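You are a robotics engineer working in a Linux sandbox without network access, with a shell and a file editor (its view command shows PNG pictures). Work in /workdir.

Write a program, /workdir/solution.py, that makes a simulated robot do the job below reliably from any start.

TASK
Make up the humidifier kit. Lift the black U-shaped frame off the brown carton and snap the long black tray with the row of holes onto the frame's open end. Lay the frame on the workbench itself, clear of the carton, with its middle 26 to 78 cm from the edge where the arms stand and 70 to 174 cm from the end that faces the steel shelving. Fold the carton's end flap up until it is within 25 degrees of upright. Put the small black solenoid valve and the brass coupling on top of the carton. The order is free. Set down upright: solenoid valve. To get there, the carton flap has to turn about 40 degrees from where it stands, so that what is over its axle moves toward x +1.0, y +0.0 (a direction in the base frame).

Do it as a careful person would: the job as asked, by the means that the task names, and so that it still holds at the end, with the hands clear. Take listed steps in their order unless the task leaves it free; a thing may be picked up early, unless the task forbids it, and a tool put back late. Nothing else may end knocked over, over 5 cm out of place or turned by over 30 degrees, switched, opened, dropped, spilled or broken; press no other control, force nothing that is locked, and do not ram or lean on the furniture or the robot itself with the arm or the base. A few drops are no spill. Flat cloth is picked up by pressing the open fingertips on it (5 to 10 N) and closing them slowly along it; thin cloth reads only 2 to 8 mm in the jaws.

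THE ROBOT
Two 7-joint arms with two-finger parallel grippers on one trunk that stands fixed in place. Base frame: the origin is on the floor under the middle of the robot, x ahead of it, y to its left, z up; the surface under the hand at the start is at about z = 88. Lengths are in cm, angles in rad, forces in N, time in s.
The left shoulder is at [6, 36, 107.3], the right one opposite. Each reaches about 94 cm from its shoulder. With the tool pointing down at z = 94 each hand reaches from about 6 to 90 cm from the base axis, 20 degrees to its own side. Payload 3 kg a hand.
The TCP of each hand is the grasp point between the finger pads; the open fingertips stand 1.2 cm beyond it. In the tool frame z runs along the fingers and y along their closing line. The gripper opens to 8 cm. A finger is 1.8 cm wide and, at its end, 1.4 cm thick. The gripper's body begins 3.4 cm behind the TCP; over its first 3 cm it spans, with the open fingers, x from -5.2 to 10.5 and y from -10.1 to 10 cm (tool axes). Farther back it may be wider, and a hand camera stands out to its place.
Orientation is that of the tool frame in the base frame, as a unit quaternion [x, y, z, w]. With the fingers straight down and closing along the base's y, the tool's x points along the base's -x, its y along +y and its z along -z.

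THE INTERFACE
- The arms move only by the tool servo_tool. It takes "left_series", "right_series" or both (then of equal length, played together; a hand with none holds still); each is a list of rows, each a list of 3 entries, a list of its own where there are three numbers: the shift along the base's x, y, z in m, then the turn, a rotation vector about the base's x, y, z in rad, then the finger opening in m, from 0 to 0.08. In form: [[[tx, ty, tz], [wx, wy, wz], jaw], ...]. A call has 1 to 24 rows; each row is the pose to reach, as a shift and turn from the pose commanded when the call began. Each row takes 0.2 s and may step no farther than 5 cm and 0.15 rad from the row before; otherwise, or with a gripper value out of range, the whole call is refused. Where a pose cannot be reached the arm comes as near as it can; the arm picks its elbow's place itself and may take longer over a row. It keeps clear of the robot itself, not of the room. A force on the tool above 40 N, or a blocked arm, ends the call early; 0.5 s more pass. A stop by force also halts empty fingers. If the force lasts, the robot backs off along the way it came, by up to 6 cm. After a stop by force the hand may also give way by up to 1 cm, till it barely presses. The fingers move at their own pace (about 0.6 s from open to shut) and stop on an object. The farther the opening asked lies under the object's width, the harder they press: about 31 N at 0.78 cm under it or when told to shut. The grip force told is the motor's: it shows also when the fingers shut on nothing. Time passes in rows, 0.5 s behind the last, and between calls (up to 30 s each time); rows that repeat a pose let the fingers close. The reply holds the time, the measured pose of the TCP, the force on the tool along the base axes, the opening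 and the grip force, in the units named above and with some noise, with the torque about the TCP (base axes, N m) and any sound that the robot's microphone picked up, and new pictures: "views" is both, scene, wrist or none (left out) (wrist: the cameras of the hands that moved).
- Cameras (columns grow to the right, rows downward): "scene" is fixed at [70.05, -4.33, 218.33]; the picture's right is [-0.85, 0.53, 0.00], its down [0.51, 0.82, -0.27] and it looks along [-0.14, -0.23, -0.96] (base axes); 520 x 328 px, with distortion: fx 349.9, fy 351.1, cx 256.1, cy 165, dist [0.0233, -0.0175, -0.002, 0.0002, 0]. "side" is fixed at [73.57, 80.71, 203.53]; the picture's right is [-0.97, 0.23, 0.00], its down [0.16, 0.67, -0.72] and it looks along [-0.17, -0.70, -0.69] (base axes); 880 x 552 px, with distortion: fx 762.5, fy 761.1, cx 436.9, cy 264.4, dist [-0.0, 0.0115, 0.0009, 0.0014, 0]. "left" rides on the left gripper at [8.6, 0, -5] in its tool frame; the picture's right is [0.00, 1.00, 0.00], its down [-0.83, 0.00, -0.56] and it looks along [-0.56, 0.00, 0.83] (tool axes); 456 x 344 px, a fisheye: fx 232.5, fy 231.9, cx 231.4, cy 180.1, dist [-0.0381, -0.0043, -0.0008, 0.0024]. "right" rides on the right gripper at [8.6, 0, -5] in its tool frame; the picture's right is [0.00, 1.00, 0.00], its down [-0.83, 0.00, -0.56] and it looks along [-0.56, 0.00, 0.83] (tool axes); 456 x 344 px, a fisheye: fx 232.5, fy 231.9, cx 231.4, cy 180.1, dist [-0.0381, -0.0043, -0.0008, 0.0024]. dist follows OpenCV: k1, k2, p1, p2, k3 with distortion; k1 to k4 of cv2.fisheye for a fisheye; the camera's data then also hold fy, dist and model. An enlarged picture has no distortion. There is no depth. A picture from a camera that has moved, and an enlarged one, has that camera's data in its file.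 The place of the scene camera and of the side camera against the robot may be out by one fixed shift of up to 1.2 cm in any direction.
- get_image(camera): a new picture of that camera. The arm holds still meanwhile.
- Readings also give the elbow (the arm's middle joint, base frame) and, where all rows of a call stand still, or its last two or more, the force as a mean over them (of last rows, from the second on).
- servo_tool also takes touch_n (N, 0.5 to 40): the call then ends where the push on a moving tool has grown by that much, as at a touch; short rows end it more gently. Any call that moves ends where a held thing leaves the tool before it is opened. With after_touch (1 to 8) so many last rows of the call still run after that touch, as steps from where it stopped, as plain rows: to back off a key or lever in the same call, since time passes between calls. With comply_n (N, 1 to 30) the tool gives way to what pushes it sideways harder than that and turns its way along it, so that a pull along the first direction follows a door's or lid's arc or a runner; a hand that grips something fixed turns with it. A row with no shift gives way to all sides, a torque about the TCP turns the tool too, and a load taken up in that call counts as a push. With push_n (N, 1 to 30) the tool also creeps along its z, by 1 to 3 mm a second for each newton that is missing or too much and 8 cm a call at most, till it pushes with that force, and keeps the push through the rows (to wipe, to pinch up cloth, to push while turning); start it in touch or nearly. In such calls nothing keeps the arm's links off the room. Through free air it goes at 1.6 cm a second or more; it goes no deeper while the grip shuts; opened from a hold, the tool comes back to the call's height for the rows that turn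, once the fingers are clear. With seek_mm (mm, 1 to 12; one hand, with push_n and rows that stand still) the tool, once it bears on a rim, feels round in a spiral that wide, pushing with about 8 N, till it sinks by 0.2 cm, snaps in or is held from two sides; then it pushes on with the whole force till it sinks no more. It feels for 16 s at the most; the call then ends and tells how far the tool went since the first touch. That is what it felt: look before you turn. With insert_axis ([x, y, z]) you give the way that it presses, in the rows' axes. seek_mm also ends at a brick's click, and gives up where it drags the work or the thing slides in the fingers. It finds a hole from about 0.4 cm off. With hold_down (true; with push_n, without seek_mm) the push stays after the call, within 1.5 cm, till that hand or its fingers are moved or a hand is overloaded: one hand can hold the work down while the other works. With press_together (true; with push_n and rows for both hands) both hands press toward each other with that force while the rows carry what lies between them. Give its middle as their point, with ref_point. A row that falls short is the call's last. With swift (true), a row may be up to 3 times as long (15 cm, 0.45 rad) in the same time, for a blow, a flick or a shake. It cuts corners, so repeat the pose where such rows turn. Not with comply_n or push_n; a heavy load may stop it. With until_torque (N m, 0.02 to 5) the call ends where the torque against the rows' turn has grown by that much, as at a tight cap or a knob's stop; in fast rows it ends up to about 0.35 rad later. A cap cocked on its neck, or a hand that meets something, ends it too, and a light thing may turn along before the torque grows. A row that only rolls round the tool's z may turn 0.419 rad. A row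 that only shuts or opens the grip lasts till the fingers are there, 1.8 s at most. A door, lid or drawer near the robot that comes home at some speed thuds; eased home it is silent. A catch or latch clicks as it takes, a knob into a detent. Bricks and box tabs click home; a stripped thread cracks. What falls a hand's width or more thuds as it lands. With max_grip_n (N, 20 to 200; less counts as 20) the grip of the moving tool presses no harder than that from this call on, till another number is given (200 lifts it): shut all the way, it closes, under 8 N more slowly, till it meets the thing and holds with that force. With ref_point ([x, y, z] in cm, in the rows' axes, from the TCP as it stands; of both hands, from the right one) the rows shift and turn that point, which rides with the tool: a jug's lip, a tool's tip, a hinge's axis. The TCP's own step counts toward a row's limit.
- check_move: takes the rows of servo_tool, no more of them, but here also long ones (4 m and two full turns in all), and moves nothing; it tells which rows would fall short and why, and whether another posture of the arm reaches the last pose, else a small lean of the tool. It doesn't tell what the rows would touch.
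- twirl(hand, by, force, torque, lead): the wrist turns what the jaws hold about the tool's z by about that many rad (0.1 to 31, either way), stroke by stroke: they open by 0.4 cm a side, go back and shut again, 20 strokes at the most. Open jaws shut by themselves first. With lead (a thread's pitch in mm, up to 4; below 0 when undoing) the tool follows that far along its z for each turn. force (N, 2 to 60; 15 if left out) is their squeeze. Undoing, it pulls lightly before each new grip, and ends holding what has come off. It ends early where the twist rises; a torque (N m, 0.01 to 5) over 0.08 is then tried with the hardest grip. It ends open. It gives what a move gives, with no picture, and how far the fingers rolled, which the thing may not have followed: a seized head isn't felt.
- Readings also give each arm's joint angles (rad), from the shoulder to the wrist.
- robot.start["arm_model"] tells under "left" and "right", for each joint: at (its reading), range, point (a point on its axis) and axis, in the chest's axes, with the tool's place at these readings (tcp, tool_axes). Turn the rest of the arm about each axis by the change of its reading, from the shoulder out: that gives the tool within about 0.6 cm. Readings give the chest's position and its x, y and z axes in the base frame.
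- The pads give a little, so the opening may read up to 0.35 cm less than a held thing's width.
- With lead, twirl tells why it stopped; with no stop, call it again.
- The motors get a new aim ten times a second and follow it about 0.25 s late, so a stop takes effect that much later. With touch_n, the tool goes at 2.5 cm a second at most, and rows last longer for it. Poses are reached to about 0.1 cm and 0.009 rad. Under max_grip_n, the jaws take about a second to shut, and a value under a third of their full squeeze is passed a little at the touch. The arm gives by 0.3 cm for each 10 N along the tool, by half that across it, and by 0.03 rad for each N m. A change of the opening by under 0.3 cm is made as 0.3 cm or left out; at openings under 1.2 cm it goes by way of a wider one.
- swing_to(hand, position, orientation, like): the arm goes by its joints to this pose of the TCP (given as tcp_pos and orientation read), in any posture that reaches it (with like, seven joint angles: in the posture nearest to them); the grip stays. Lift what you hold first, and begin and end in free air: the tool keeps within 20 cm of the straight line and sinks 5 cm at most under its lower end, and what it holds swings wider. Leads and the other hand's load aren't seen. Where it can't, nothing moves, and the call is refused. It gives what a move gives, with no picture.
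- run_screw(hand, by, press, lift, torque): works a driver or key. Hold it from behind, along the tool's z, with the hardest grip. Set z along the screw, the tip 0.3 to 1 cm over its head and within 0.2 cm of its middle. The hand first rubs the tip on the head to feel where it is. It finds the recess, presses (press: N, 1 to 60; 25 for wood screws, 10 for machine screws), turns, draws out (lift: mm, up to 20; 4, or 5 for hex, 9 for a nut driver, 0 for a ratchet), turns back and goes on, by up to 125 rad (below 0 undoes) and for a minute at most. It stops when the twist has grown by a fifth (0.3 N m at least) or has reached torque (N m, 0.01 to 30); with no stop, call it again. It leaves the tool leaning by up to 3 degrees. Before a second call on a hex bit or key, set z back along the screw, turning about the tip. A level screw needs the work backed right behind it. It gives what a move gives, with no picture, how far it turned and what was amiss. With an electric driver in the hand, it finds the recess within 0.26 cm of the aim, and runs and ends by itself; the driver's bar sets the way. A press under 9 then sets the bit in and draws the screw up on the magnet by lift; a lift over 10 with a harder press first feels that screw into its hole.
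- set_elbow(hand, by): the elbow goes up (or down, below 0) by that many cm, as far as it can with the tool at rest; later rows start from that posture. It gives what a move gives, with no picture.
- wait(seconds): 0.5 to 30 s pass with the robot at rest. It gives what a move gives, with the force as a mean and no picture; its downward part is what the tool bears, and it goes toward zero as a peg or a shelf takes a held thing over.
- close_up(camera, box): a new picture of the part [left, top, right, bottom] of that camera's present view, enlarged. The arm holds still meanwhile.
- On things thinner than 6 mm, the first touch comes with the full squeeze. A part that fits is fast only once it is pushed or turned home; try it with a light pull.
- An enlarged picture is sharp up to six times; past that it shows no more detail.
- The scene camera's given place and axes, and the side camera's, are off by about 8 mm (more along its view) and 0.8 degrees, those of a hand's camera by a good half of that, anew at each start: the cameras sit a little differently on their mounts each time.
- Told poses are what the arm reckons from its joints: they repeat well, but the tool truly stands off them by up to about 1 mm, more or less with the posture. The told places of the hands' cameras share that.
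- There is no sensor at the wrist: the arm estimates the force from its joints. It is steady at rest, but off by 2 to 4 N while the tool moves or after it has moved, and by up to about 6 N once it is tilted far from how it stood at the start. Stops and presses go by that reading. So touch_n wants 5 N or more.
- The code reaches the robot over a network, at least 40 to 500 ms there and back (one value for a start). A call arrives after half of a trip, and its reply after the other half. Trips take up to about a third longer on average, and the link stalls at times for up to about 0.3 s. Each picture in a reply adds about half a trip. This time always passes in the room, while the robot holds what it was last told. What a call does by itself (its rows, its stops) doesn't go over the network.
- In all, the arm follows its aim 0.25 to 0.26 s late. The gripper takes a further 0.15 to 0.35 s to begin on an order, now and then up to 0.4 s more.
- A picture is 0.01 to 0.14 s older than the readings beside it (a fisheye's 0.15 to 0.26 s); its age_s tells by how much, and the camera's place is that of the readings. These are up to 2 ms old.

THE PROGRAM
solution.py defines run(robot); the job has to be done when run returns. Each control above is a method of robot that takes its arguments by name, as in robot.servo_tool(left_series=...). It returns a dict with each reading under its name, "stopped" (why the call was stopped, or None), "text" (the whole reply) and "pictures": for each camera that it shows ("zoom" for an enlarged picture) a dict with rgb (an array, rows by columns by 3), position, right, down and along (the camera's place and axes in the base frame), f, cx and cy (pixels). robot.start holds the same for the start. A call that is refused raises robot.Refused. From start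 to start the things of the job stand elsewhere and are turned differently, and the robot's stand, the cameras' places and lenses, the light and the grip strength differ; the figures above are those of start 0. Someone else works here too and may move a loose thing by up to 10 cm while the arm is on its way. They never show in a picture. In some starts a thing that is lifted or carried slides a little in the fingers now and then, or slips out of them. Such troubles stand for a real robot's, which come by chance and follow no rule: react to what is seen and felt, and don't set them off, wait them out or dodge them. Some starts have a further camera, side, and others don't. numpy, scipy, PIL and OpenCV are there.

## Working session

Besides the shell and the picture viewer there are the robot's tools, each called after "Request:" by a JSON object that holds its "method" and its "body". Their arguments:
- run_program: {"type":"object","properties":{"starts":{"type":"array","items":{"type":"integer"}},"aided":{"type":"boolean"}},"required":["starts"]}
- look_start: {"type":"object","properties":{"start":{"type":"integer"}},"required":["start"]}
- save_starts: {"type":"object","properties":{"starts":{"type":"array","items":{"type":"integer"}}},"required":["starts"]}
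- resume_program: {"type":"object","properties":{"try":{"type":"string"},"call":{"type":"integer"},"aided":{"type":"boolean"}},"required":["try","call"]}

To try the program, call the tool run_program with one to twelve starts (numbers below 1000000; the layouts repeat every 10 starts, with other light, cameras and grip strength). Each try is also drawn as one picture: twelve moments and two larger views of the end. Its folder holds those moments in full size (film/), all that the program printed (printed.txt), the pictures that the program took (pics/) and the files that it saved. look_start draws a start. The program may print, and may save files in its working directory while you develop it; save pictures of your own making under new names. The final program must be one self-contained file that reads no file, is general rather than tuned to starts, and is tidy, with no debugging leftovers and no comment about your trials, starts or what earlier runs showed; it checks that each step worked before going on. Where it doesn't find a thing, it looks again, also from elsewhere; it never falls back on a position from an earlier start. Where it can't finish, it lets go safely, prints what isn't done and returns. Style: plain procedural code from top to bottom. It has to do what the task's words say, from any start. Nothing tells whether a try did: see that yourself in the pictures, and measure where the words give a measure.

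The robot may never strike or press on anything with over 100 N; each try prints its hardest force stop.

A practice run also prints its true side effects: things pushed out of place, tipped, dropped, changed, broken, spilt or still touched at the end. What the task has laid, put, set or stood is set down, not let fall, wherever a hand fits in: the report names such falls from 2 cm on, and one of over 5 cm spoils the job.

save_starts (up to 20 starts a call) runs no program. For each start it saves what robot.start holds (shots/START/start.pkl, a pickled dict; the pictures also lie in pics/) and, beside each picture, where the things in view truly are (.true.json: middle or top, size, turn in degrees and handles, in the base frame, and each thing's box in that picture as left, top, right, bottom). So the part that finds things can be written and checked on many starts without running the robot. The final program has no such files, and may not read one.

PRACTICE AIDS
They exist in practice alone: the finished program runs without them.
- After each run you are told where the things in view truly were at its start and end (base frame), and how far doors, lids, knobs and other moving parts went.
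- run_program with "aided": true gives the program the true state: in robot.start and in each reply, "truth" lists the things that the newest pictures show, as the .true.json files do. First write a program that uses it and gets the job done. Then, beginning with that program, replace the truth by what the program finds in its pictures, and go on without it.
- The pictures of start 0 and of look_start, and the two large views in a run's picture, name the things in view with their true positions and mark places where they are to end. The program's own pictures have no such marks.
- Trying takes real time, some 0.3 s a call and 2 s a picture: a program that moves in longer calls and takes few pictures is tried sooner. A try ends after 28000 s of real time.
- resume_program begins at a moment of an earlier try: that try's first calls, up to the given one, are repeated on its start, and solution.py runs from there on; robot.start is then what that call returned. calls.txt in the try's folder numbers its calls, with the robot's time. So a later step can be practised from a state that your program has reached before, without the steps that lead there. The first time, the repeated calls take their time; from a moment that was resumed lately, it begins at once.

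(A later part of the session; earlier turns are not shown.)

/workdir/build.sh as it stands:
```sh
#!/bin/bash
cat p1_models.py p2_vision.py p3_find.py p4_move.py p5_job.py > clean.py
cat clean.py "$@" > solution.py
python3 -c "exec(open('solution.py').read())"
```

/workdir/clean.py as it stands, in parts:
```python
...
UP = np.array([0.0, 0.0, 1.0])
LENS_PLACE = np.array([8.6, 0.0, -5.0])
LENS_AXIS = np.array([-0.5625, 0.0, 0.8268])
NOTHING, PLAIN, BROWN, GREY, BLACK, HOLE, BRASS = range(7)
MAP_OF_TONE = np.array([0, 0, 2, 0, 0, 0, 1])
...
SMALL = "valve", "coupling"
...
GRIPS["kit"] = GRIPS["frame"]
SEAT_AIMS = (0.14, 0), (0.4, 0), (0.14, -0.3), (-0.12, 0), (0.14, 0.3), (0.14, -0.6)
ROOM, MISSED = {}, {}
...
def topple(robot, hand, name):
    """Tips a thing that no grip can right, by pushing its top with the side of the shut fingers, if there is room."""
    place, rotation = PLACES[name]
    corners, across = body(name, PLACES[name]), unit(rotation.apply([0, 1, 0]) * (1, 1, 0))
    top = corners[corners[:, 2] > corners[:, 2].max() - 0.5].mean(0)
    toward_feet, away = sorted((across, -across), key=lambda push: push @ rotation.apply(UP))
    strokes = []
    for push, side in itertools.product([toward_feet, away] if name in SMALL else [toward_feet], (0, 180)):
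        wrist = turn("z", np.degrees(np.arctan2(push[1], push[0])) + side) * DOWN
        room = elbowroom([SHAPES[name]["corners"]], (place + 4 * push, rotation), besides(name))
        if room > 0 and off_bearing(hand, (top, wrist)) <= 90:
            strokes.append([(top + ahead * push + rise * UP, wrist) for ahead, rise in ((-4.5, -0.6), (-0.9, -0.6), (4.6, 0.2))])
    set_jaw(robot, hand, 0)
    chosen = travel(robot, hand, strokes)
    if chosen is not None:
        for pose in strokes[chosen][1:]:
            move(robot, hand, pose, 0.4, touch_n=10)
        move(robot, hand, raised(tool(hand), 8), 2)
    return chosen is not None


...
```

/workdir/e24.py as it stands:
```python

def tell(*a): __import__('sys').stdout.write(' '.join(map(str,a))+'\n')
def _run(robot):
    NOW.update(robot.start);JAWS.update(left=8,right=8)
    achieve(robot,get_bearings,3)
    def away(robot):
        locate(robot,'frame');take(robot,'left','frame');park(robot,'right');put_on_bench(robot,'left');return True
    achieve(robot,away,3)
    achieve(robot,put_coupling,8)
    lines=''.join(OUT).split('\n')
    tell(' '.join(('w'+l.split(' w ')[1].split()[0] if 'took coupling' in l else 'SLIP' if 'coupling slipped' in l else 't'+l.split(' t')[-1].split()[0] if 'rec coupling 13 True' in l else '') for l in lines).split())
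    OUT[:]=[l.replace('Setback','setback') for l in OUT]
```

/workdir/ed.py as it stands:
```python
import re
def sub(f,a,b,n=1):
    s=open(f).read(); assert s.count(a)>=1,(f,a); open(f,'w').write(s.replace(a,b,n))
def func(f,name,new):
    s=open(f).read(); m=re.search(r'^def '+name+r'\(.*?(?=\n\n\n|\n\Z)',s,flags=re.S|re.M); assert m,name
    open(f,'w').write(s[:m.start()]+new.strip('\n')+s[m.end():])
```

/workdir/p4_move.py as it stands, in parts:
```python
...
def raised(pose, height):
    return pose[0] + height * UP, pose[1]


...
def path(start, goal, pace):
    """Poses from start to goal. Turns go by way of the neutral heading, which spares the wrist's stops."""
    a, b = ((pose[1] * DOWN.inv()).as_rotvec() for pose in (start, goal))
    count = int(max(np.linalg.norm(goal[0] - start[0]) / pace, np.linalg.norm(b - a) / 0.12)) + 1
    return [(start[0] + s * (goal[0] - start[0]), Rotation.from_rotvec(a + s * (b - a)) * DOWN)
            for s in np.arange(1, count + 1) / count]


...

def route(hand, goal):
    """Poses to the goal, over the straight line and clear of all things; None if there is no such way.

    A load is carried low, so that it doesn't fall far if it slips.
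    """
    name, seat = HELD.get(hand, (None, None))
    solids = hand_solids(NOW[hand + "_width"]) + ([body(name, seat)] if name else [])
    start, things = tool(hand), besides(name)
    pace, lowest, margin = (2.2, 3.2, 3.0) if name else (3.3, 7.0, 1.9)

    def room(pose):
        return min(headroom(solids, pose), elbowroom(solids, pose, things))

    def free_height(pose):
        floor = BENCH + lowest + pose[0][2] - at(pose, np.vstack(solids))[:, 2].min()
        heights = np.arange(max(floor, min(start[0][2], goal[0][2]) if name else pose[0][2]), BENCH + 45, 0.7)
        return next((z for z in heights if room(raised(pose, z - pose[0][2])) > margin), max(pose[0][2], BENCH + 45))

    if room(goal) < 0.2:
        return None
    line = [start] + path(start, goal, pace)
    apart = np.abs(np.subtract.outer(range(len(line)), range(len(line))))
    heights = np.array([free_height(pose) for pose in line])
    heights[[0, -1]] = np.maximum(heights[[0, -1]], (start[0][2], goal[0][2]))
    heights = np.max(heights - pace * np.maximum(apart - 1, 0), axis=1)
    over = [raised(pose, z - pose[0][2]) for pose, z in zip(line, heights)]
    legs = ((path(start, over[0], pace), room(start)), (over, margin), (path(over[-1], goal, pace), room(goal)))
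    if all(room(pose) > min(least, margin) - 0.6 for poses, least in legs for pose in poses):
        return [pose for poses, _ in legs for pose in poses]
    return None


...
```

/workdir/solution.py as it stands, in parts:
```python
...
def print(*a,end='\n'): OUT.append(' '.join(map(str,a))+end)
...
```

Request:
{"method": "run_program", "body": {"starts": [60,50,53], "aided": true}}

```text
start 60: the program crashed; ended at 32 s after 16 calls; force stops 0; side effects: pipe coupling tipped; picture: runs/057_start60/film.png
truly, at the start (base frame, cm): new pad frame middle [53.0, -4.8, 95.8], turned 180.0 degrees; grey workbench top [82.0, -35.0, 88.0], turned -90.0 degrees; carton flap middle [31.1, -2.0, 89.7], turned to 45.0 degrees (shut 0.0, open 170.0); brass coupling middle [67.0, -82.8, 89.4], turned 117.0 degrees; water panel carton middle [50.1, -2.0, 90.5], turned 0.0 degrees; solenoid valve middle [78.6, -31.0, 90.9], turned 80.0 degrees; clean distribution tray middle [55.0, -35.0, 90.5], turned 0.0 degrees; tuck tongue middle [30.1, -2.0, 91.9], turned to -0.0 degrees (shut 0.0, open 95.0)
truly, at the end (base frame, cm): new pad frame middle [53.0, -4.8, 95.8], turned 180.0 degrees; grey workbench top [82.0, -35.0, 88.0], turned -90.0 degrees; carton flap middle [31.1, -2.0, 89.7], turned to 45.0 degrees (shut 0.0, open 170.0); brass coupling middle [59.3, -72.4, 89.3], turned 45.0 degrees; water panel carton middle [50.1, -2.0, 90.5], turned 0.0 degrees; solenoid valve middle [78.6, -31.0, 90.9], turned 80.0 degrees; clean distribution tray middle [55.0, -35.0, 90.5], turned 0.0 degrees; tuck tongue middle [30.1, -2.0, 91.9], turned to -0.0 degrees (shut 0.0, open 95.0); water valve lever middle [60.6, -102.5, 94.5], turned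 to 0.0 degrees (shut 0.0, open 90.0); power switch middle [71.4, -99.5, 112.6], turned to 0.0 degrees (shut 0.0, open 70.0)
truly, parts that move: carton flap turns from 0 (shut) to 170 (open) degrees: 45 at the start, 45 to 45 on the way, 45 at the end; tuck tongue turns from 0 (shut) to 95 (open) degrees: -0 at the start, -0 to -0 on the way, -0 at the end; power switch turns from 0 (shut) to 70 (open) degrees: 0 at the start, 0 to 0 on the way, 0 at the end; water valve lever turns from 0 (shut) to 90 (open) degrees: 0 at the start, 0 to 0 on the way, 0 at the end; humidity dial turns from 0 (shut) to 270 (open) degrees: 0 at the start, 0 to 0 on the way, 0 at the end; blower switch turns from 0 (shut) to 70 (open) degrees: 0 at the start, 0 to 0 on the way, 0 at the end
Traceback (most recent call last):
  File "solution.py", line 1309, in run
    try: _run(Counted(robot))
         ~~~~^^^^^^^^^^^^^^^^
  File "solution.py", line 1336, in _run
    mv(s-(h-1)*UP,y2,4);mv(s,y2,2)
    ~~^^^^^^^^^^^^^^^^^
  File "solution.py", line 1329, in mv
    def mv(p,yaw,pace): move(robot,'right',(np.array(p,float),turn('z',yaw)*DOWN),pace)
                        ~~~~^^^^^^^^^^^^^^^^^^^^^^^^^^^^^^^^^^^^^^^^^^^^^^^^^^^^^^^^^^^
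  File "solution.py", line 1283, in move
    a=tool('left')[0];r=_move(robot,hand,goal,pace,**o)
                        ~~~~~^^^^^^^^^^^^^^^^^^^^^^^^^^
  File "solution.py", line 612, in move
    return play(robot, hand, path(tool(hand), goal, pace), **options)
  File "solution.py", line 608, in play
    return all(send(robot, hand, poses[i:i + 24], **options) for i in range(0, len(poses), 24))
  File "solution.py", line 608, in <genexpr>
    return all(send(robot, hand, poses[i:i + 24], **options) for i in range(0, len(poses), 24))
               ~~~~^^^^^^^^^^^^^^^^^^^^^^^^^^^^^^^^^^^^^^^^^
  File "solution.py", line 1292, in send
    try: return _send(robot,hand,poses,**o)
                ~~~~~^^^^^^^^^^^^^^^^^^^^^^
  File "solution.py", line 603, in send
    raise Setback(f"the {hand} arm was stopped")
<run_path>.Setback: the right arm was stopped

start 50: the program crashed; ended at 227 s after 134 calls; force stops 0; side effects: pipe coupling tipped; brass coupling was let fall 3 cm into its place; picture: runs/057_start50/film.png
truly, at the start (base frame, cm): new pad frame middle [53.0, -4.8, 95.8], turned 180.0 degrees; grey workbench top [82.0, -35.0, 88.0], turned -90.0 degrees; carton flap middle [31.1, -2.0, 89.7], turned to 45.0 degrees (shut 0.0, open 170.0); brass coupling middle [67.0, -82.8, 89.4], turned 117.0 degrees; water panel carton middle [50.1, -2.0, 90.5], turned 0.0 degrees; solenoid valve middle [78.6, -31.0, 90.9], turned 80.0 degrees; tuck tongue middle [30.1, -2.0, 91.9], turned to -0.0 degrees (shut 0.0, open 95.0); clean distribution tray middle [55.0, -35.0, 90.5], turned 0.0 degrees; new water panel middle [50.3, -2.0, 90.3], turned 90.0 degrees
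truly, at the end (base frame, cm): new pad frame middle [53.0, -4.8, 95.8], turned 180.0 degrees; grey workbench top [82.0, -35.0, 88.0], turned -90.0 degrees; carton flap middle [31.1, -2.0, 89.7], turned to 45.0 degrees (shut 0.0, open 170.0); brass coupling middle [53.9, -78.1, 89.3], turned 78.0 degrees; water panel carton middle [50.1, -2.0, 90.5], turned 0.0 degrees; solenoid valve middle [78.6, -31.0, 90.9], turned 80.0 degrees; tuck tongue middle [30.1, -2.0, 91.9], turned to -0.0 degrees (shut 0.0, open 95.0); water valve lever middle [60.6, -102.5, 94.5], turned to 0.0 degrees (shut 0.0, open 90.0); new water panel middle [50.3, -2.0, 90.3], turned 90.0 degrees; power switch middle [71.4, -99.5, 112.6], turned to 0.0 degrees (shut 0.0, open 70.0); blower switch middle [71.4, -107.5, 112.6], turned to 0.0 degrees (shut 0.0, open 70.0); humidity dial middle [71.5, -103.5, 122.8], turned to 0.0 degrees (shut 0.0, open 270.0); clean distribution tray middle [55.0, -35.0, 90.5], turned 0.0 degrees
truly, parts that move: carton flap turns from 0 (shut) to 170 (open) degrees: 45 at the start, 45 to 45 on the way, 45 at the end; tuck tongue turns from 0 (shut) to 95 (open) degrees: -0 at the start, -0 to -0 on the way, -0 at the end; power switch turns from 0 (shut) to 70 (open) degrees: 0 at the start, 0 to 0 on the way, 0 at the end; water valve lever turns from 0 (shut) to 90 (open) degrees: 0 at the start, 0 to 0 on the way, 0 at the end; humidity dial turns from 0 (shut) to 270 (open) degrees: 0 at the start, 0 to 0 on the way, 0 at the end; blower switch turns from 0 (shut) to 70 (open) degrees: 0 at the start, 0 to 0 on the way, 0 at the end
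Traceback (most recent call last):
  File "solution.py", line 1309, in run
    try: _run(Counted(robot))
         ~~~~^^^^^^^^^^^^^^^^
  File "solution.py", line 1336, in _run
    mv(s-(h-1)*UP,y2,4);mv(s,y2,2)
                        ~~^^^^^^^^
  File "solution.py", line 1329, in mv
    def mv(p,yaw,pace): move(robot,'right',(np.array(p,float),turn('z',yaw)*DOWN),pace)
                        ~~~~^^^^^^^^^^^^^^^^^^^^^^^^^^^^^^^^^^^^^^^^^^^^^^^^^^^^^^^^^^^
  File "solution.py", line 1283, in move
    a=tool('left')[0];r=_move(robot,hand,goal,pace,**o)
                        ~~~~~^^^^^^^^^^^^^^^^^^^^^^^^^^
  File "solution.py", line 612, in move
    return play(robot, hand, path(tool(hand), goal, pace), **options)
  File "solution.py", line 608, in play
    return all(send(robot, hand, poses[i:i + 24], **options) for i in range(0, len(poses), 24))
  File "solution.py", line 608, in <genexpr>
    return all(send(robot, hand, poses[i:i + 24], **options) for i in range(0, len(poses), 24))
               ~~~~^^^^^^^^^^^^^^^^^^^^^^^^^^^^^^^^^^^^^^^^^
  File "solution.py", line 1292, in send
    try: return _send(robot,hand,poses,**o)
                ~~~~~^^^^^^^^^^^^^^^^^^^^^^
  File "solution.py", line 603, in send
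    raise Setback(f"the {hand} arm was stopped")
<run_path>.Setback: the right arm was stopped

start 53: the program ran to its end; ended at 352 s after 236 calls; force stops 0; side effects: pipe coupling tipped; pipe coupling was dropped, not set down; brass coupling was let fall 8 cm into its place; picture: runs/057_start53/film.png
truly, at the start (base frame, cm): new pad frame middle [48.0, -4.8, 95.8], turned 180.0 degrees; grey workbench top [77.0, -35.0, 88.0], turned -90.0 degrees; carton flap middle [26.1, -2.0, 89.7], turned to 45.0 degrees (shut 0.0, open 170.0); brass coupling middle [67.1, -66.9, 89.4], turned -112.0 degrees; water panel carton middle [45.1, -2.0, 90.5], turned 0.0 degrees; solenoid valve middle [73.9, -29.3, 90.9], turned 8.0 degrees; clean distribution tray middle [50.0, -35.0, 90.5], turned 0.0 degrees; tuck tongue middle [25.1, -2.0, 91.9], turned to -0.0 degrees (shut 0.0, open 95.0)
truly, at the end (base frame, cm): 
truly, parts that move: carton flap turns from 0 (shut) to 170 (open) degrees: 45 at the start, 45 to 45 on the way, 45 at the end; tuck tongue turns from 0 (shut) to 95 (open) degrees: -0 at the start, -0 to -0 on the way, -0 at the end; power switch turns from 0 (shut) to 70 (open) degrees: 0 at the start, 0 to 0 on the way, 0 at the end; water valve lever turns from 0 (shut) to 90 (open) degrees: 0 at the start, 0 to 0 on the way, 0 at the end; humidity dial turns from 0 (shut) to 270 (open) degrees: 0 at the start, 0 to 0 on the way, 0 at the end; blower switch turns from 0 (shut) to 70 (open) degrees: 0 at the start, 0 to 0 on the way, 0 at the end
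(3.2, 0, 'along') 1 of 2
(3.2, 0, 'across') 1 of 2
(3.2, 3, 'along') 1 of 2
(3.2, 3, 'across') 1 of 2
(3.2, 6, 'along') 0 of 2
(3.2, 6, 'across') 1 of 2
(3.2, 11, 'along') 0 of 2
(3.2, 11, 'across') 1 of 2
(8, 0, 'along') 1 of 2
(8, 0, 'across') 1 of 1
(8, 3, 'along') 1 of 1
(8, 3, 'across') 0 of 1
(8, 6, 'along') 1 of 1
(8, 6, 'across') 0 of 1
(8, 11, 'along') 0 of 1
(8, 11, 'across') 1 of 1
```

```bash
cd /workdir && grep -h STOP runs/057*/log.txt | cut -c1-160; cp p4_move.py p4_v41.py; python3 - <<'E'
from ed import *
sub('p4_move.py','''    apart = np.abs(np.subtract.outer(range(len(line)), range(len(line))))
''','''    past = np.subtract.outer(range(len(line)), range(len(line)))
''')
sub('p4_move.py','''    heights = np.max(heights - pace * np.maximum(apart - 1, 0), axis=1)
    over = [raised(pose, z - pose[0][2]) for pose, z in zip(line, heights)]
''','''    slopes = np.where((past < 0) & (name in SMALL), 99, pace)
    heights = np.max(heights - slopes * np.maximum(np.abs(past) - 1, 0), axis=1)
    over = []
    for pose, z in zip([start] + line, np.r_[start[0][2], heights] if name in SMALL else np.r_[heights[0], heights]):
        if name in SMALL and over and z > over[-1][0][2] + 0.5:
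            over += path(over[-1], raised(over[-1], z - over[-1][0][2]), 0.7)
        over.append(raised(pose, z - pose[0][2]))
''')
E
./build.sh dbg.py e24.py
```

```text
[227|0|c134] STOP right stopped in row 4 (right hand): the held thing left the tool; the commanded  [53.24, -78.9, 97.59]
[32|0|c16] STOP right stopped in row 6 (right hand): the held thing left the tool; the commanded  [55.0, -68.04, 90.59]
```

Request:
{"method": "run_program", "body": {"starts": [35,40,44,55,57], "aided": true}}

```text
start 35: the program ran to its end; ended at 240 s after 125 calls; force stops 0; side effects: none; picture: runs/058_start35/film.png
truly, at the start (base frame, cm): new pad frame middle [48.0, 5.2, 95.8], turned 180.0 degrees; grey workbench top [77.0, -25.0, 88.0], turned -90.0 degrees; carton flap middle [26.1, 8.0, 89.7], turned to 45.0 degrees (shut 0.0, open 170.0); brass coupling middle [41.2, -72.7, 89.4], turned -113.0 degrees; water panel carton middle [45.1, 8.0, 90.5], turned 0.0 degrees; solenoid valve middle [51.7, -34.1, 90.9], turned 6.0 degrees; clean distribution tray middle [50.0, -25.0, 90.5], turned 0.0 degrees; tuck tongue middle [25.1, 8.0, 91.9], turned to -0.0 degrees (shut 0.0, open 95.0)
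truly, at the end (base frame, cm): new pad frame middle [80.1, 6.1, 90.8], turned -180.0 degrees; grey workbench top [77.0, -25.0, 88.0], turned -90.0 degrees; carton flap middle [26.1, 8.0, 89.7], turned to 44.7 degrees (shut 0.0, open 170.0); brass coupling middle [40.1, 3.1, 94.4], turned -30.0 degrees; water panel carton middle [45.1, 8.0, 90.5], turned 0.0 degrees; solenoid valve middle [51.7, -34.1, 90.9], turned 6.0 degrees; tuck tongue middle [25.1, 8.0, 91.9], turned to -0.0 degrees (shut 0.0, open 95.0); clean distribution tray middle [50.0, -25.0, 90.5], turned 0.0 degrees; ink pad middle [60.4, 58.5, 88.6], turned -90.0 degrees
truly, parts that move: carton flap turns from 0 (shut) to 170 (open) degrees: 45 at the start, 44.7 to 45 on the way, 44.7 at the end; tuck tongue turns from 0 (shut) to 95 (open) degrees: -0 at the start, -0 to -0 on the way, -0 at the end; power switch turns from 0 (shut) to 70 (open) degrees: 0 at the start, 0 to 0 on the way, 0 at the end; ink pad lid turns from 0 (shut) to 180 (open) degrees: 180 at the start, 180 to 180 on the way, 180 at the end; parcel scale tare button slides from 0 (shut) to 2 (open) mm: -0 at the start, -0 to -0 on the way, -0 at the end; spray bottle trigger turns from 0 (shut) to 20 (open) degrees: -0 at the start, -0 to -0 on the way, -0 at the end; humidity dial turns from 0 (shut) to 270 (open) degrees: 0 at the start, 0 to 0 on the way, 0 at the end; blower switch turns from 0 (shut) to 70 (open) degrees: 0 at the start, 0 to 0 on the way, 0 at the end
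['t0', 'w5.2', 't0']

start 40: the program ran to its end; ended at 238 s after 131 calls; force stops 0; side effects: none; picture: runs/058_start40/film.png
truly, at the start (base frame, cm): new pad frame middle [53.0, -4.8, 95.8], turned 180.0 degrees; grey workbench top [82.0, -35.0, 88.0], turned -90.0 degrees; carton flap middle [31.1, -2.0, 89.7], turned to 45.0 degrees (shut 0.0, open 170.0); brass coupling middle [67.0, -82.8, 89.4], turned 117.0 degrees; water panel carton middle [50.1, -2.0, 90.5], turned 0.0 degrees; solenoid valve middle [78.6, -31.0, 90.9], turned 80.0 degrees; clean distribution tray middle [55.0, -35.0, 90.5], turned 0.0 degrees; tuck tongue middle [30.1, -2.0, 91.9], turned to -0.0 degrees (shut 0.0, open 95.0)
truly, at the end (base frame, cm): new pad frame middle [84.2, 4.3, 90.8], turned 180.0 degrees; grey workbench top [82.0, -35.0, 88.0], turned -90.0 degrees; carton flap middle [31.1, -2.0, 89.7], turned to 44.7 degrees (shut 0.0, open 170.0); brass coupling middle [45.4, -6.7, 94.4], turned 120.0 degrees; water panel carton middle [50.1, -2.0, 90.5], turned 0.0 degrees; solenoid valve middle [78.6, -31.0, 90.9], turned 80.0 degrees; tuck tongue middle [30.1, -2.0, 91.9], turned to -0.0 degrees (shut 0.0, open 95.0); clean distribution tray middle [55.0, -35.0, 90.5], turned 0.0 degrees; ink pad middle [65.4, 48.5, 88.6], turned -90.0 degrees; cleaning cloth middle [45.5, 70.4, 88.3], its own corners [[31.1, 83.5, 88.3], [32.5, 56.7, 88.6], [59.7, 57.8, 88.1], [59.0, 84.4, 88.3]], 96% lying open
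truly, parts that move: carton flap turns from 0 (shut) to 170 (open) degrees: 45 at the start, 44.7 to 45 on the way, 44.7 at the end; tuck tongue turns from 0 (shut) to 95 (open) degrees: -0 at the start, -0 to -0 on the way, -0 at the end; ink pad lid turns from 0 (shut) to 180 (open) degrees: 180 at the start, 180 to 180 on the way, 180 at the end; parcel scale tare button slides from 0 (shut) to 2 (open) mm: -0 at the start, -0 to -0 on the way, -0 at the end; spray bottle trigger turns from 0 (shut) to 20 (open) degrees: -0 at the start, -0 to -0 on the way, -0 at the end; power switch turns from 0 (shut) to 70 (open) degrees: 0 at the start, 0 to 0 on the way, 0 at the end; humidity dial turns from 0 (shut) to 270 (open) degrees: 0 at the start, 0 to 0 on the way, 0 at the end; water valve lever turns from 0 (shut) to 90 (open) degrees: 0 at the start, 0 to 0 on the way, 0 at the end
['t0', 'w5.19', 't0']

start 44: the program ran to its end; ended at 254 s after 145 calls; force stops 0; side effects: none; picture: runs/058_start44/film.png
truly, at the start (base frame, cm): new pad frame middle [53.0, -4.8, 95.8], turned 180.0 degrees; grey workbench top [82.0, -35.0, 88.0], turned -90.0 degrees; carton flap middle [31.1, -2.0, 89.7], turned to 45.0 degrees (shut 0.0, open 170.0); brass coupling middle [32.8, -55.9, 89.4], turned 145.0 degrees; water panel carton middle [50.1, -2.0, 90.5], turned 0.0 degrees; solenoid valve middle [79.4, -55.5, 90.9], turned -49.0 degrees; clean distribution tray middle [55.0, -35.0, 90.5], turned 0.0 degrees; ink pad middle [65.4, 48.5, 88.6], turned -90.0 degrees; ink pad lid middle [72.8, 48.5, 88.2], turned to 180.0 degrees (shut 0.0, open 180.0)
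truly, at the end (base frame, cm): new pad frame middle [84.6, 7.9, 90.8], turned 180.0 degrees; grey workbench top [82.0, -35.0, 88.0], turned -90.0 degrees; carton flap middle [31.1, -2.0, 89.7], turned to 44.7 degrees (shut 0.0, open 170.0); brass coupling middle [45.2, -7.1, 94.4], turned 120.0 degrees; water panel carton middle [50.1, -2.0, 90.5], turned 0.0 degrees; solenoid valve middle [79.4, -55.5, 90.9], turned -49.0 degrees; tuck tongue middle [30.1, -2.0, 91.9], turned to -0.0 degrees (shut 0.0, open 95.0); clean distribution tray middle [55.0, -35.0, 90.5], turned 0.0 degrees; ink pad middle [65.4, 48.5, 88.6], turned -90.0 degrees; cleaning cloth middle [45.5, 70.4, 88.3], its own corners [[31.1, 83.5, 88.3], [32.5, 56.7, 88.6], [59.7, 57.8, 88.1], [59.0, 84.4, 88.3]], 96% lying open
truly, parts that move: carton flap turns from 0 (shut) to 170 (open) degrees: 45 at the start, 44.7 to 45 on the way, 44.7 at the end; ink pad lid turns from 0 (shut) to 180 (open) degrees: 180 at the start, 180 to 180 on the way, 180 at the end; tuck tongue turns from 0 (shut) to 95 (open) degrees: -0 at the start, -0 to -0 on the way, -0 at the end; parcel scale tare button slides from 0 (shut) to 2 (open) mm: -0 at the start, -0 to -0 on the way, -0 at the end; spray bottle trigger turns from 0 (shut) to 20 (open) degrees: -0 at the start, -0 to -0 on the way, -0 at the end; power switch turns from 0 (shut) to 70 (open) degrees: 0 at the start, 0 to 0 on the way, 0 at the end; dial turns from 0 (shut) to 355 (open) degrees: 0 at the start, 0 to 0 on the way, 0 at the end
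['t0', 't0', 'w5.21', 't0']

start 55: the program ran to its end; ended at 282 s after 154 calls; force stops 0; side effects: none; picture: runs/058_start55/film.png
truly, at the start (base frame, cm): new pad frame middle [48.0, 5.2, 95.8], turned 180.0 degrees; grey workbench top [77.0, -25.0, 88.0], turned -90.0 degrees; carton flap middle [26.1, 8.0, 89.7], turned to 45.0 degrees (shut 0.0, open 170.0); brass coupling middle [41.2, -72.7, 89.4], turned -113.0 degrees; water panel carton middle [45.1, 8.0, 90.5], turned 0.0 degrees; solenoid valve middle [51.7, -34.1, 90.9], turned 6.0 degrees; clean distribution tray middle [50.0, -25.0, 90.5], turned 0.0 degrees; tuck tongue middle [25.1, 8.0, 91.9], turned to -0.0 degrees (shut 0.0, open 95.0)
truly, at the end (base frame, cm): new pad frame middle [79.2, 7.4, 90.8], turned 180.0 degrees; grey workbench top [77.0, -25.0, 88.0], turned -90.0 degrees; carton flap middle [26.1, 8.0, 89.7], turned to 44.5 degrees (shut 0.0, open 170.0); brass coupling middle [40.3, 3.3, 94.4], turned -30.0 degrees; water panel carton middle [45.1, 8.0, 90.5], turned 0.0 degrees; solenoid valve middle [51.7, -34.1, 90.9], turned 6.0 degrees; tuck tongue middle [25.1, 8.0, 91.9], turned to -0.0 degrees (shut 0.0, open 95.0); clean distribution tray middle [50.0, -25.0, 90.5], turned 0.0 degrees; ink pad middle [60.4, 58.5, 88.6], turned -90.0 degrees
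truly, parts that move: carton flap turns from 0 (shut) to 170 (open) degrees: 45 at the start, 44.5 to 45 on the way, 44.5 at the end; tuck tongue turns from 0 (shut) to 95 (open) degrees: -0 at the start, -0 to -0 on the way, -0 at the end; power switch turns from 0 (shut) to 70 (open) degrees: 0 at the start, 0 to 0 on the way, 0 at the end; ink pad lid turns from 0 (shut) to 180 (open) degrees: 180 at the start, 180 to 180 on the way, 180 at the end; parcel scale tare button slides from 0 (shut) to 2 (open) mm: -0 at the start, -0 to -0 on the way, -0 at the end; spray bottle trigger turns from 0 (shut) to 20 (open) degrees: -0 at the start, -0 to -0 on the way, -0 at the end; humidity dial turns from 0 (shut) to 270 (open) degrees: 0 at the start, 0 to 0 on the way, 0 at the end; blower switch turns from 0 (shut) to 70 (open) degrees: 0 at the start, 0 to 0 on the way, 0 at the end
['t0', 'w5.18', 'SLIP', 't0', 'w5.18', 't0']

start 57: the program ran to its end; ended at 271 s after 153 calls; force stops 0; side effects: none; picture: runs/058_start57/film.png
truly, at the start (base frame, cm): new pad frame middle [48.0, 0.2, 95.8], turned 180.0 degrees; grey workbench top [77.0, -30.0, 88.0], turned -90.0 degrees; carton flap middle [26.1, 3.0, 89.7], turned to 45.0 degrees (shut 0.0, open 170.0); brass coupling middle [38.7, -70.0, 89.4], turned 134.0 degrees; water panel carton middle [45.1, 3.0, 90.5], turned 0.0 degrees; solenoid valve middle [52.9, -51.2, 90.9], turned -148.0 degrees; clean distribution tray middle [50.0, -30.0, 90.5], turned 0.0 degrees
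truly, at the end (base frame, cm): new pad frame middle [79.2, 0.9, 90.8], turned -180.0 degrees; grey workbench top [77.0, -30.0, 88.0], turned -90.0 degrees; carton flap middle [26.1, 3.0, 89.7], turned to 44.8 degrees (shut 0.0, open 170.0); brass coupling middle [40.5, -1.9, 94.4], turned 120.0 degrees; water panel carton middle [45.1, 3.0, 90.5], turned 0.0 degrees; solenoid valve middle [52.9, -51.2, 90.9], turned -148.0 degrees; tuck tongue middle [25.1, 3.0, 91.9], turned to -0.0 degrees (shut 0.0, open 95.0); clean distribution tray middle [50.0, -30.0, 90.5], turned 0.0 degrees; ink pad middle [60.4, 53.5, 88.6], turned -90.0 degrees; rubber stamp middle [64.0, 65.0, 91.9], turned -86.0 degrees; ink pad lid middle [67.8, 53.5, 88.2], turned to 180.0 degrees (shut 0.0, open 180.0)
truly, parts that move: carton flap turns from 0 (shut) to 170 (open) degrees: 45 at the start, 44.8 to 45 on the way, 44.8 at the end; ink pad lid turns from 0 (shut) to 180 (open) degrees: 180 at the start, 180 to 180 on the way, 180 at the end; tuck tongue turns from 0 (shut) to 95 (open) degrees: -0 at the start, -0 to -0 on the way, -0 at the end; parcel scale tare button slides from 0 (shut) to 2 (open) mm: -0 at the start, -0 to -0 on the way, -0 at the end; spray bottle trigger turns from 0 (shut) to 20 (open) degrees: -0 at the start, -0 to -0 on the way, -0 at the end; power switch turns from 0 (shut) to 70 (open) degrees: 0 at the start, 0 to 0 on the way, 0 at the end; humidity dial turns from 0 (shut) to 270 (open) degrees: 0 at the start, 0 to 0 on the way, 0 at the end; blower switch turns from 0 (shut) to 70 (open) degrees: 0 at the start, 0 to 0 on the way, 0 at the end
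['t0', 'w5.2', 'SLIP', 't0', 'w5.2', 't0']
```

```bash
cd /workdir && for f in runs/058*/log.txt; do grep -H -B2 -A1 -i "setback" $f | cut -c1-190; done
```

```text
runs/058_start44/log.txt-[173|17|c96] rec coupling 13 True 0.91 [32.85, -55.88, 89.3] [-0.0, 0.0, 143.9] err[0.05, 0.02, -0.1] y145.0 t0 0s
runs/058_start44/log.txt-[183|18|c102] hover coupling 0.0 [0.0, 0.0, 0.0]  err[-8.45, 3.02, -0.1] y143.0 t0
runs/058_start44/log.txt:setback: the coupling is no longer where it was.
runs/058_start44/log.txt-[199|21|c114] rec coupling 13 True [0.92, 0.58, 0.55, 0.93] [41.33, -58.9, 89.3] [-0.0, 0.0, 142.4] err[0.03, -0.0, -0.1] y143.0 t0 2s
runs/058_start55/log.txt-[196|18|c104] took coupling w 5.18 g 34.7 slant 0 lean 0
runs/058_start55/log.txt-[201|18|c108] STOP right stopped in row 12 (right hand): the held thing left the tool; the commanded [40.14, -55.1, 92.77]
runs/058_start55/log.txt:setback: the coupling slipped out of the hand.
runs/058_start55/log.txt-[224|21|c123] rec coupling 13 True [0.89, 0.57, 0.54, 0.89] [38.63, -61.11, 89.3] [-0.0, -0.0, 102.6] err[0.03, -0.11, -0.1] y-77.0 t0 2s
runs/058_start57/log.txt-[190|18|c104] took coupling w 5.2 g 37.0 slant 0 lean 0
runs/058_start57/log.txt-[194|18|c108] STOP right stopped in row 9 (right hand): the held thing left the tool; the commanded  [38.87, -58.72, 92.84]
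runs/058_start57/log.txt:setback: the coupling slipped out of the hand.
runs/058_start57/log.txt-[216|21|c122] rec coupling 13 True [0.9, 0.47, 0.46, 0.91] [37.41, -63.82, 89.3] [0.0, 0.0, 126.0] err[-0.09, -0.12, -0.1] y126.0 t0 2s
```

```bash
cd /workdir && cp p4_v41.py p4_move.py && python3 - <<'E'
from ed import *
sub('p4_move.py','''    apart = np.abs(np.subtract.outer(range(len(line)), range(len(line))))
''','''    past = np.subtract.outer(range(len(line)), range(len(line)))
    slopes = np.where((past < 0) & (name in SMALL), 99, pace)
''')
sub('p4_move.py','''    heights = np.max(heights - pace * np.maximum(apart - 1, 0), axis=1)
    over = [raised(pose, z - pose[0][2]) for pose, z in zip(line, heights)]
''','''    heights = np.max(heights - slopes * np.maximum(np.abs(past) - 1, 0), axis=1)
    over = [raised(pose, z - pose[0][2]) for pose, z in zip(line, heights)]
    if name in SMALL:
        over = stepped(over)
''')
sub('p4_move.py','''def route(hand, goal):
''','''def stepped(poses):
    """The same way, with each climb made straight up."""
    steps = poses[:1]
    for pose in poses[1:]:
        rise = pose[0][2] - steps[-1][0][2]
        steps += (path(steps[-1], raised(steps[-1], rise), 0.7) if rise > 0.5 else []) + [pose]
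    return steps


def route(hand, goal):
''')
sub('p4_move.py','''    A load is carried low, so that it doesn't fall far if it slips.
''','''    A load is carried low, so that it doesn't fall far if it slips; a small one stays low until it has to climb.
''')
E
./build.sh && wc -l solution.py && awk 'length>128{print FILENAME": "FNR": "length}' solution.py; grep -n "#" solution.py; python3 -m pyflakes solution.py 2>&1 | head; python3 - <<'E'
import re,ast
s=open('/workdir/solution.py').read();t=ast.parse(s)
names=[n.name for n in t.body if isinstance(n,ast.FunctionDef)]+[x.id for n in t.body if isinstance(n,ast.Assign) for tg in n.targets for x in ast.walk(tg) if isinstance(x,ast.Name)]
print('unused',[n for n in names if len(re.findall(r'\b'+n+r'\b',s))<2])
E
```

```text
1225 solution.py
solution.py: 978: 129
26:# ---------------------------------------------------------------- geometry
58:# ---------------------------------------------------------------- shapes of the things
170:# ---------------------------------------------------------------- pictures
430:# ---------------------------------------------------------------- recognising the things
543:# ---------------------------------------------------------------- moving
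732:# ---------------------------------------------------------------- looking
794:# ---------------------------------------------------------------- taking and setting down
796:# Per thing: the TCP's place in it, the usual opening, the widths to expect by closing direction, the turns that leave it
797:# looking the same, and the share of its outline that has to show from close above.
988:# ---------------------------------------------------------------- the steps of the job
1102:    # The frame sags under the tray's weight; the fingers follow it so as not to catch the flanges.
1165:    # Drawn in first, the load doesn't pass over the frame that lies beyond the carton.
python3.13: No module named pyflakes
unused ['run', 'LENS_AXIS']
```

```bash
cd /workdir && python3 - <<'E'
from ed import *
sub('p1_models.py','''LENS_AXIS = np.array([-0.5625, 0.0, 0.8268])
''','')
sub('p5_job.py','''            strokes.append([(top + ahead * push + rise * UP, wrist) for ahead, rise in ((-4.5, -0.6), (-0.9, -0.6), (4.6, 0.2))])
''','''            strokes.append([(top + ahead * push + rise * UP, wrist)
                            for ahead, rise in ((-4.5, -0.6), (-0.9, -0.6), (4.6, 0.2))])
''')
sub('p5_job.py','''SEAT_AIMS = ''','''# Where to aim the tray between the frame's arms, across and up, in the order to try.
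SEAT_AIMS = ''')
E
./build.sh && cmp clean.py solution.py && md5sum solution.py
```

```text
15a9eaf54aafdbcec4e96648386bb6fd  solution.py
```

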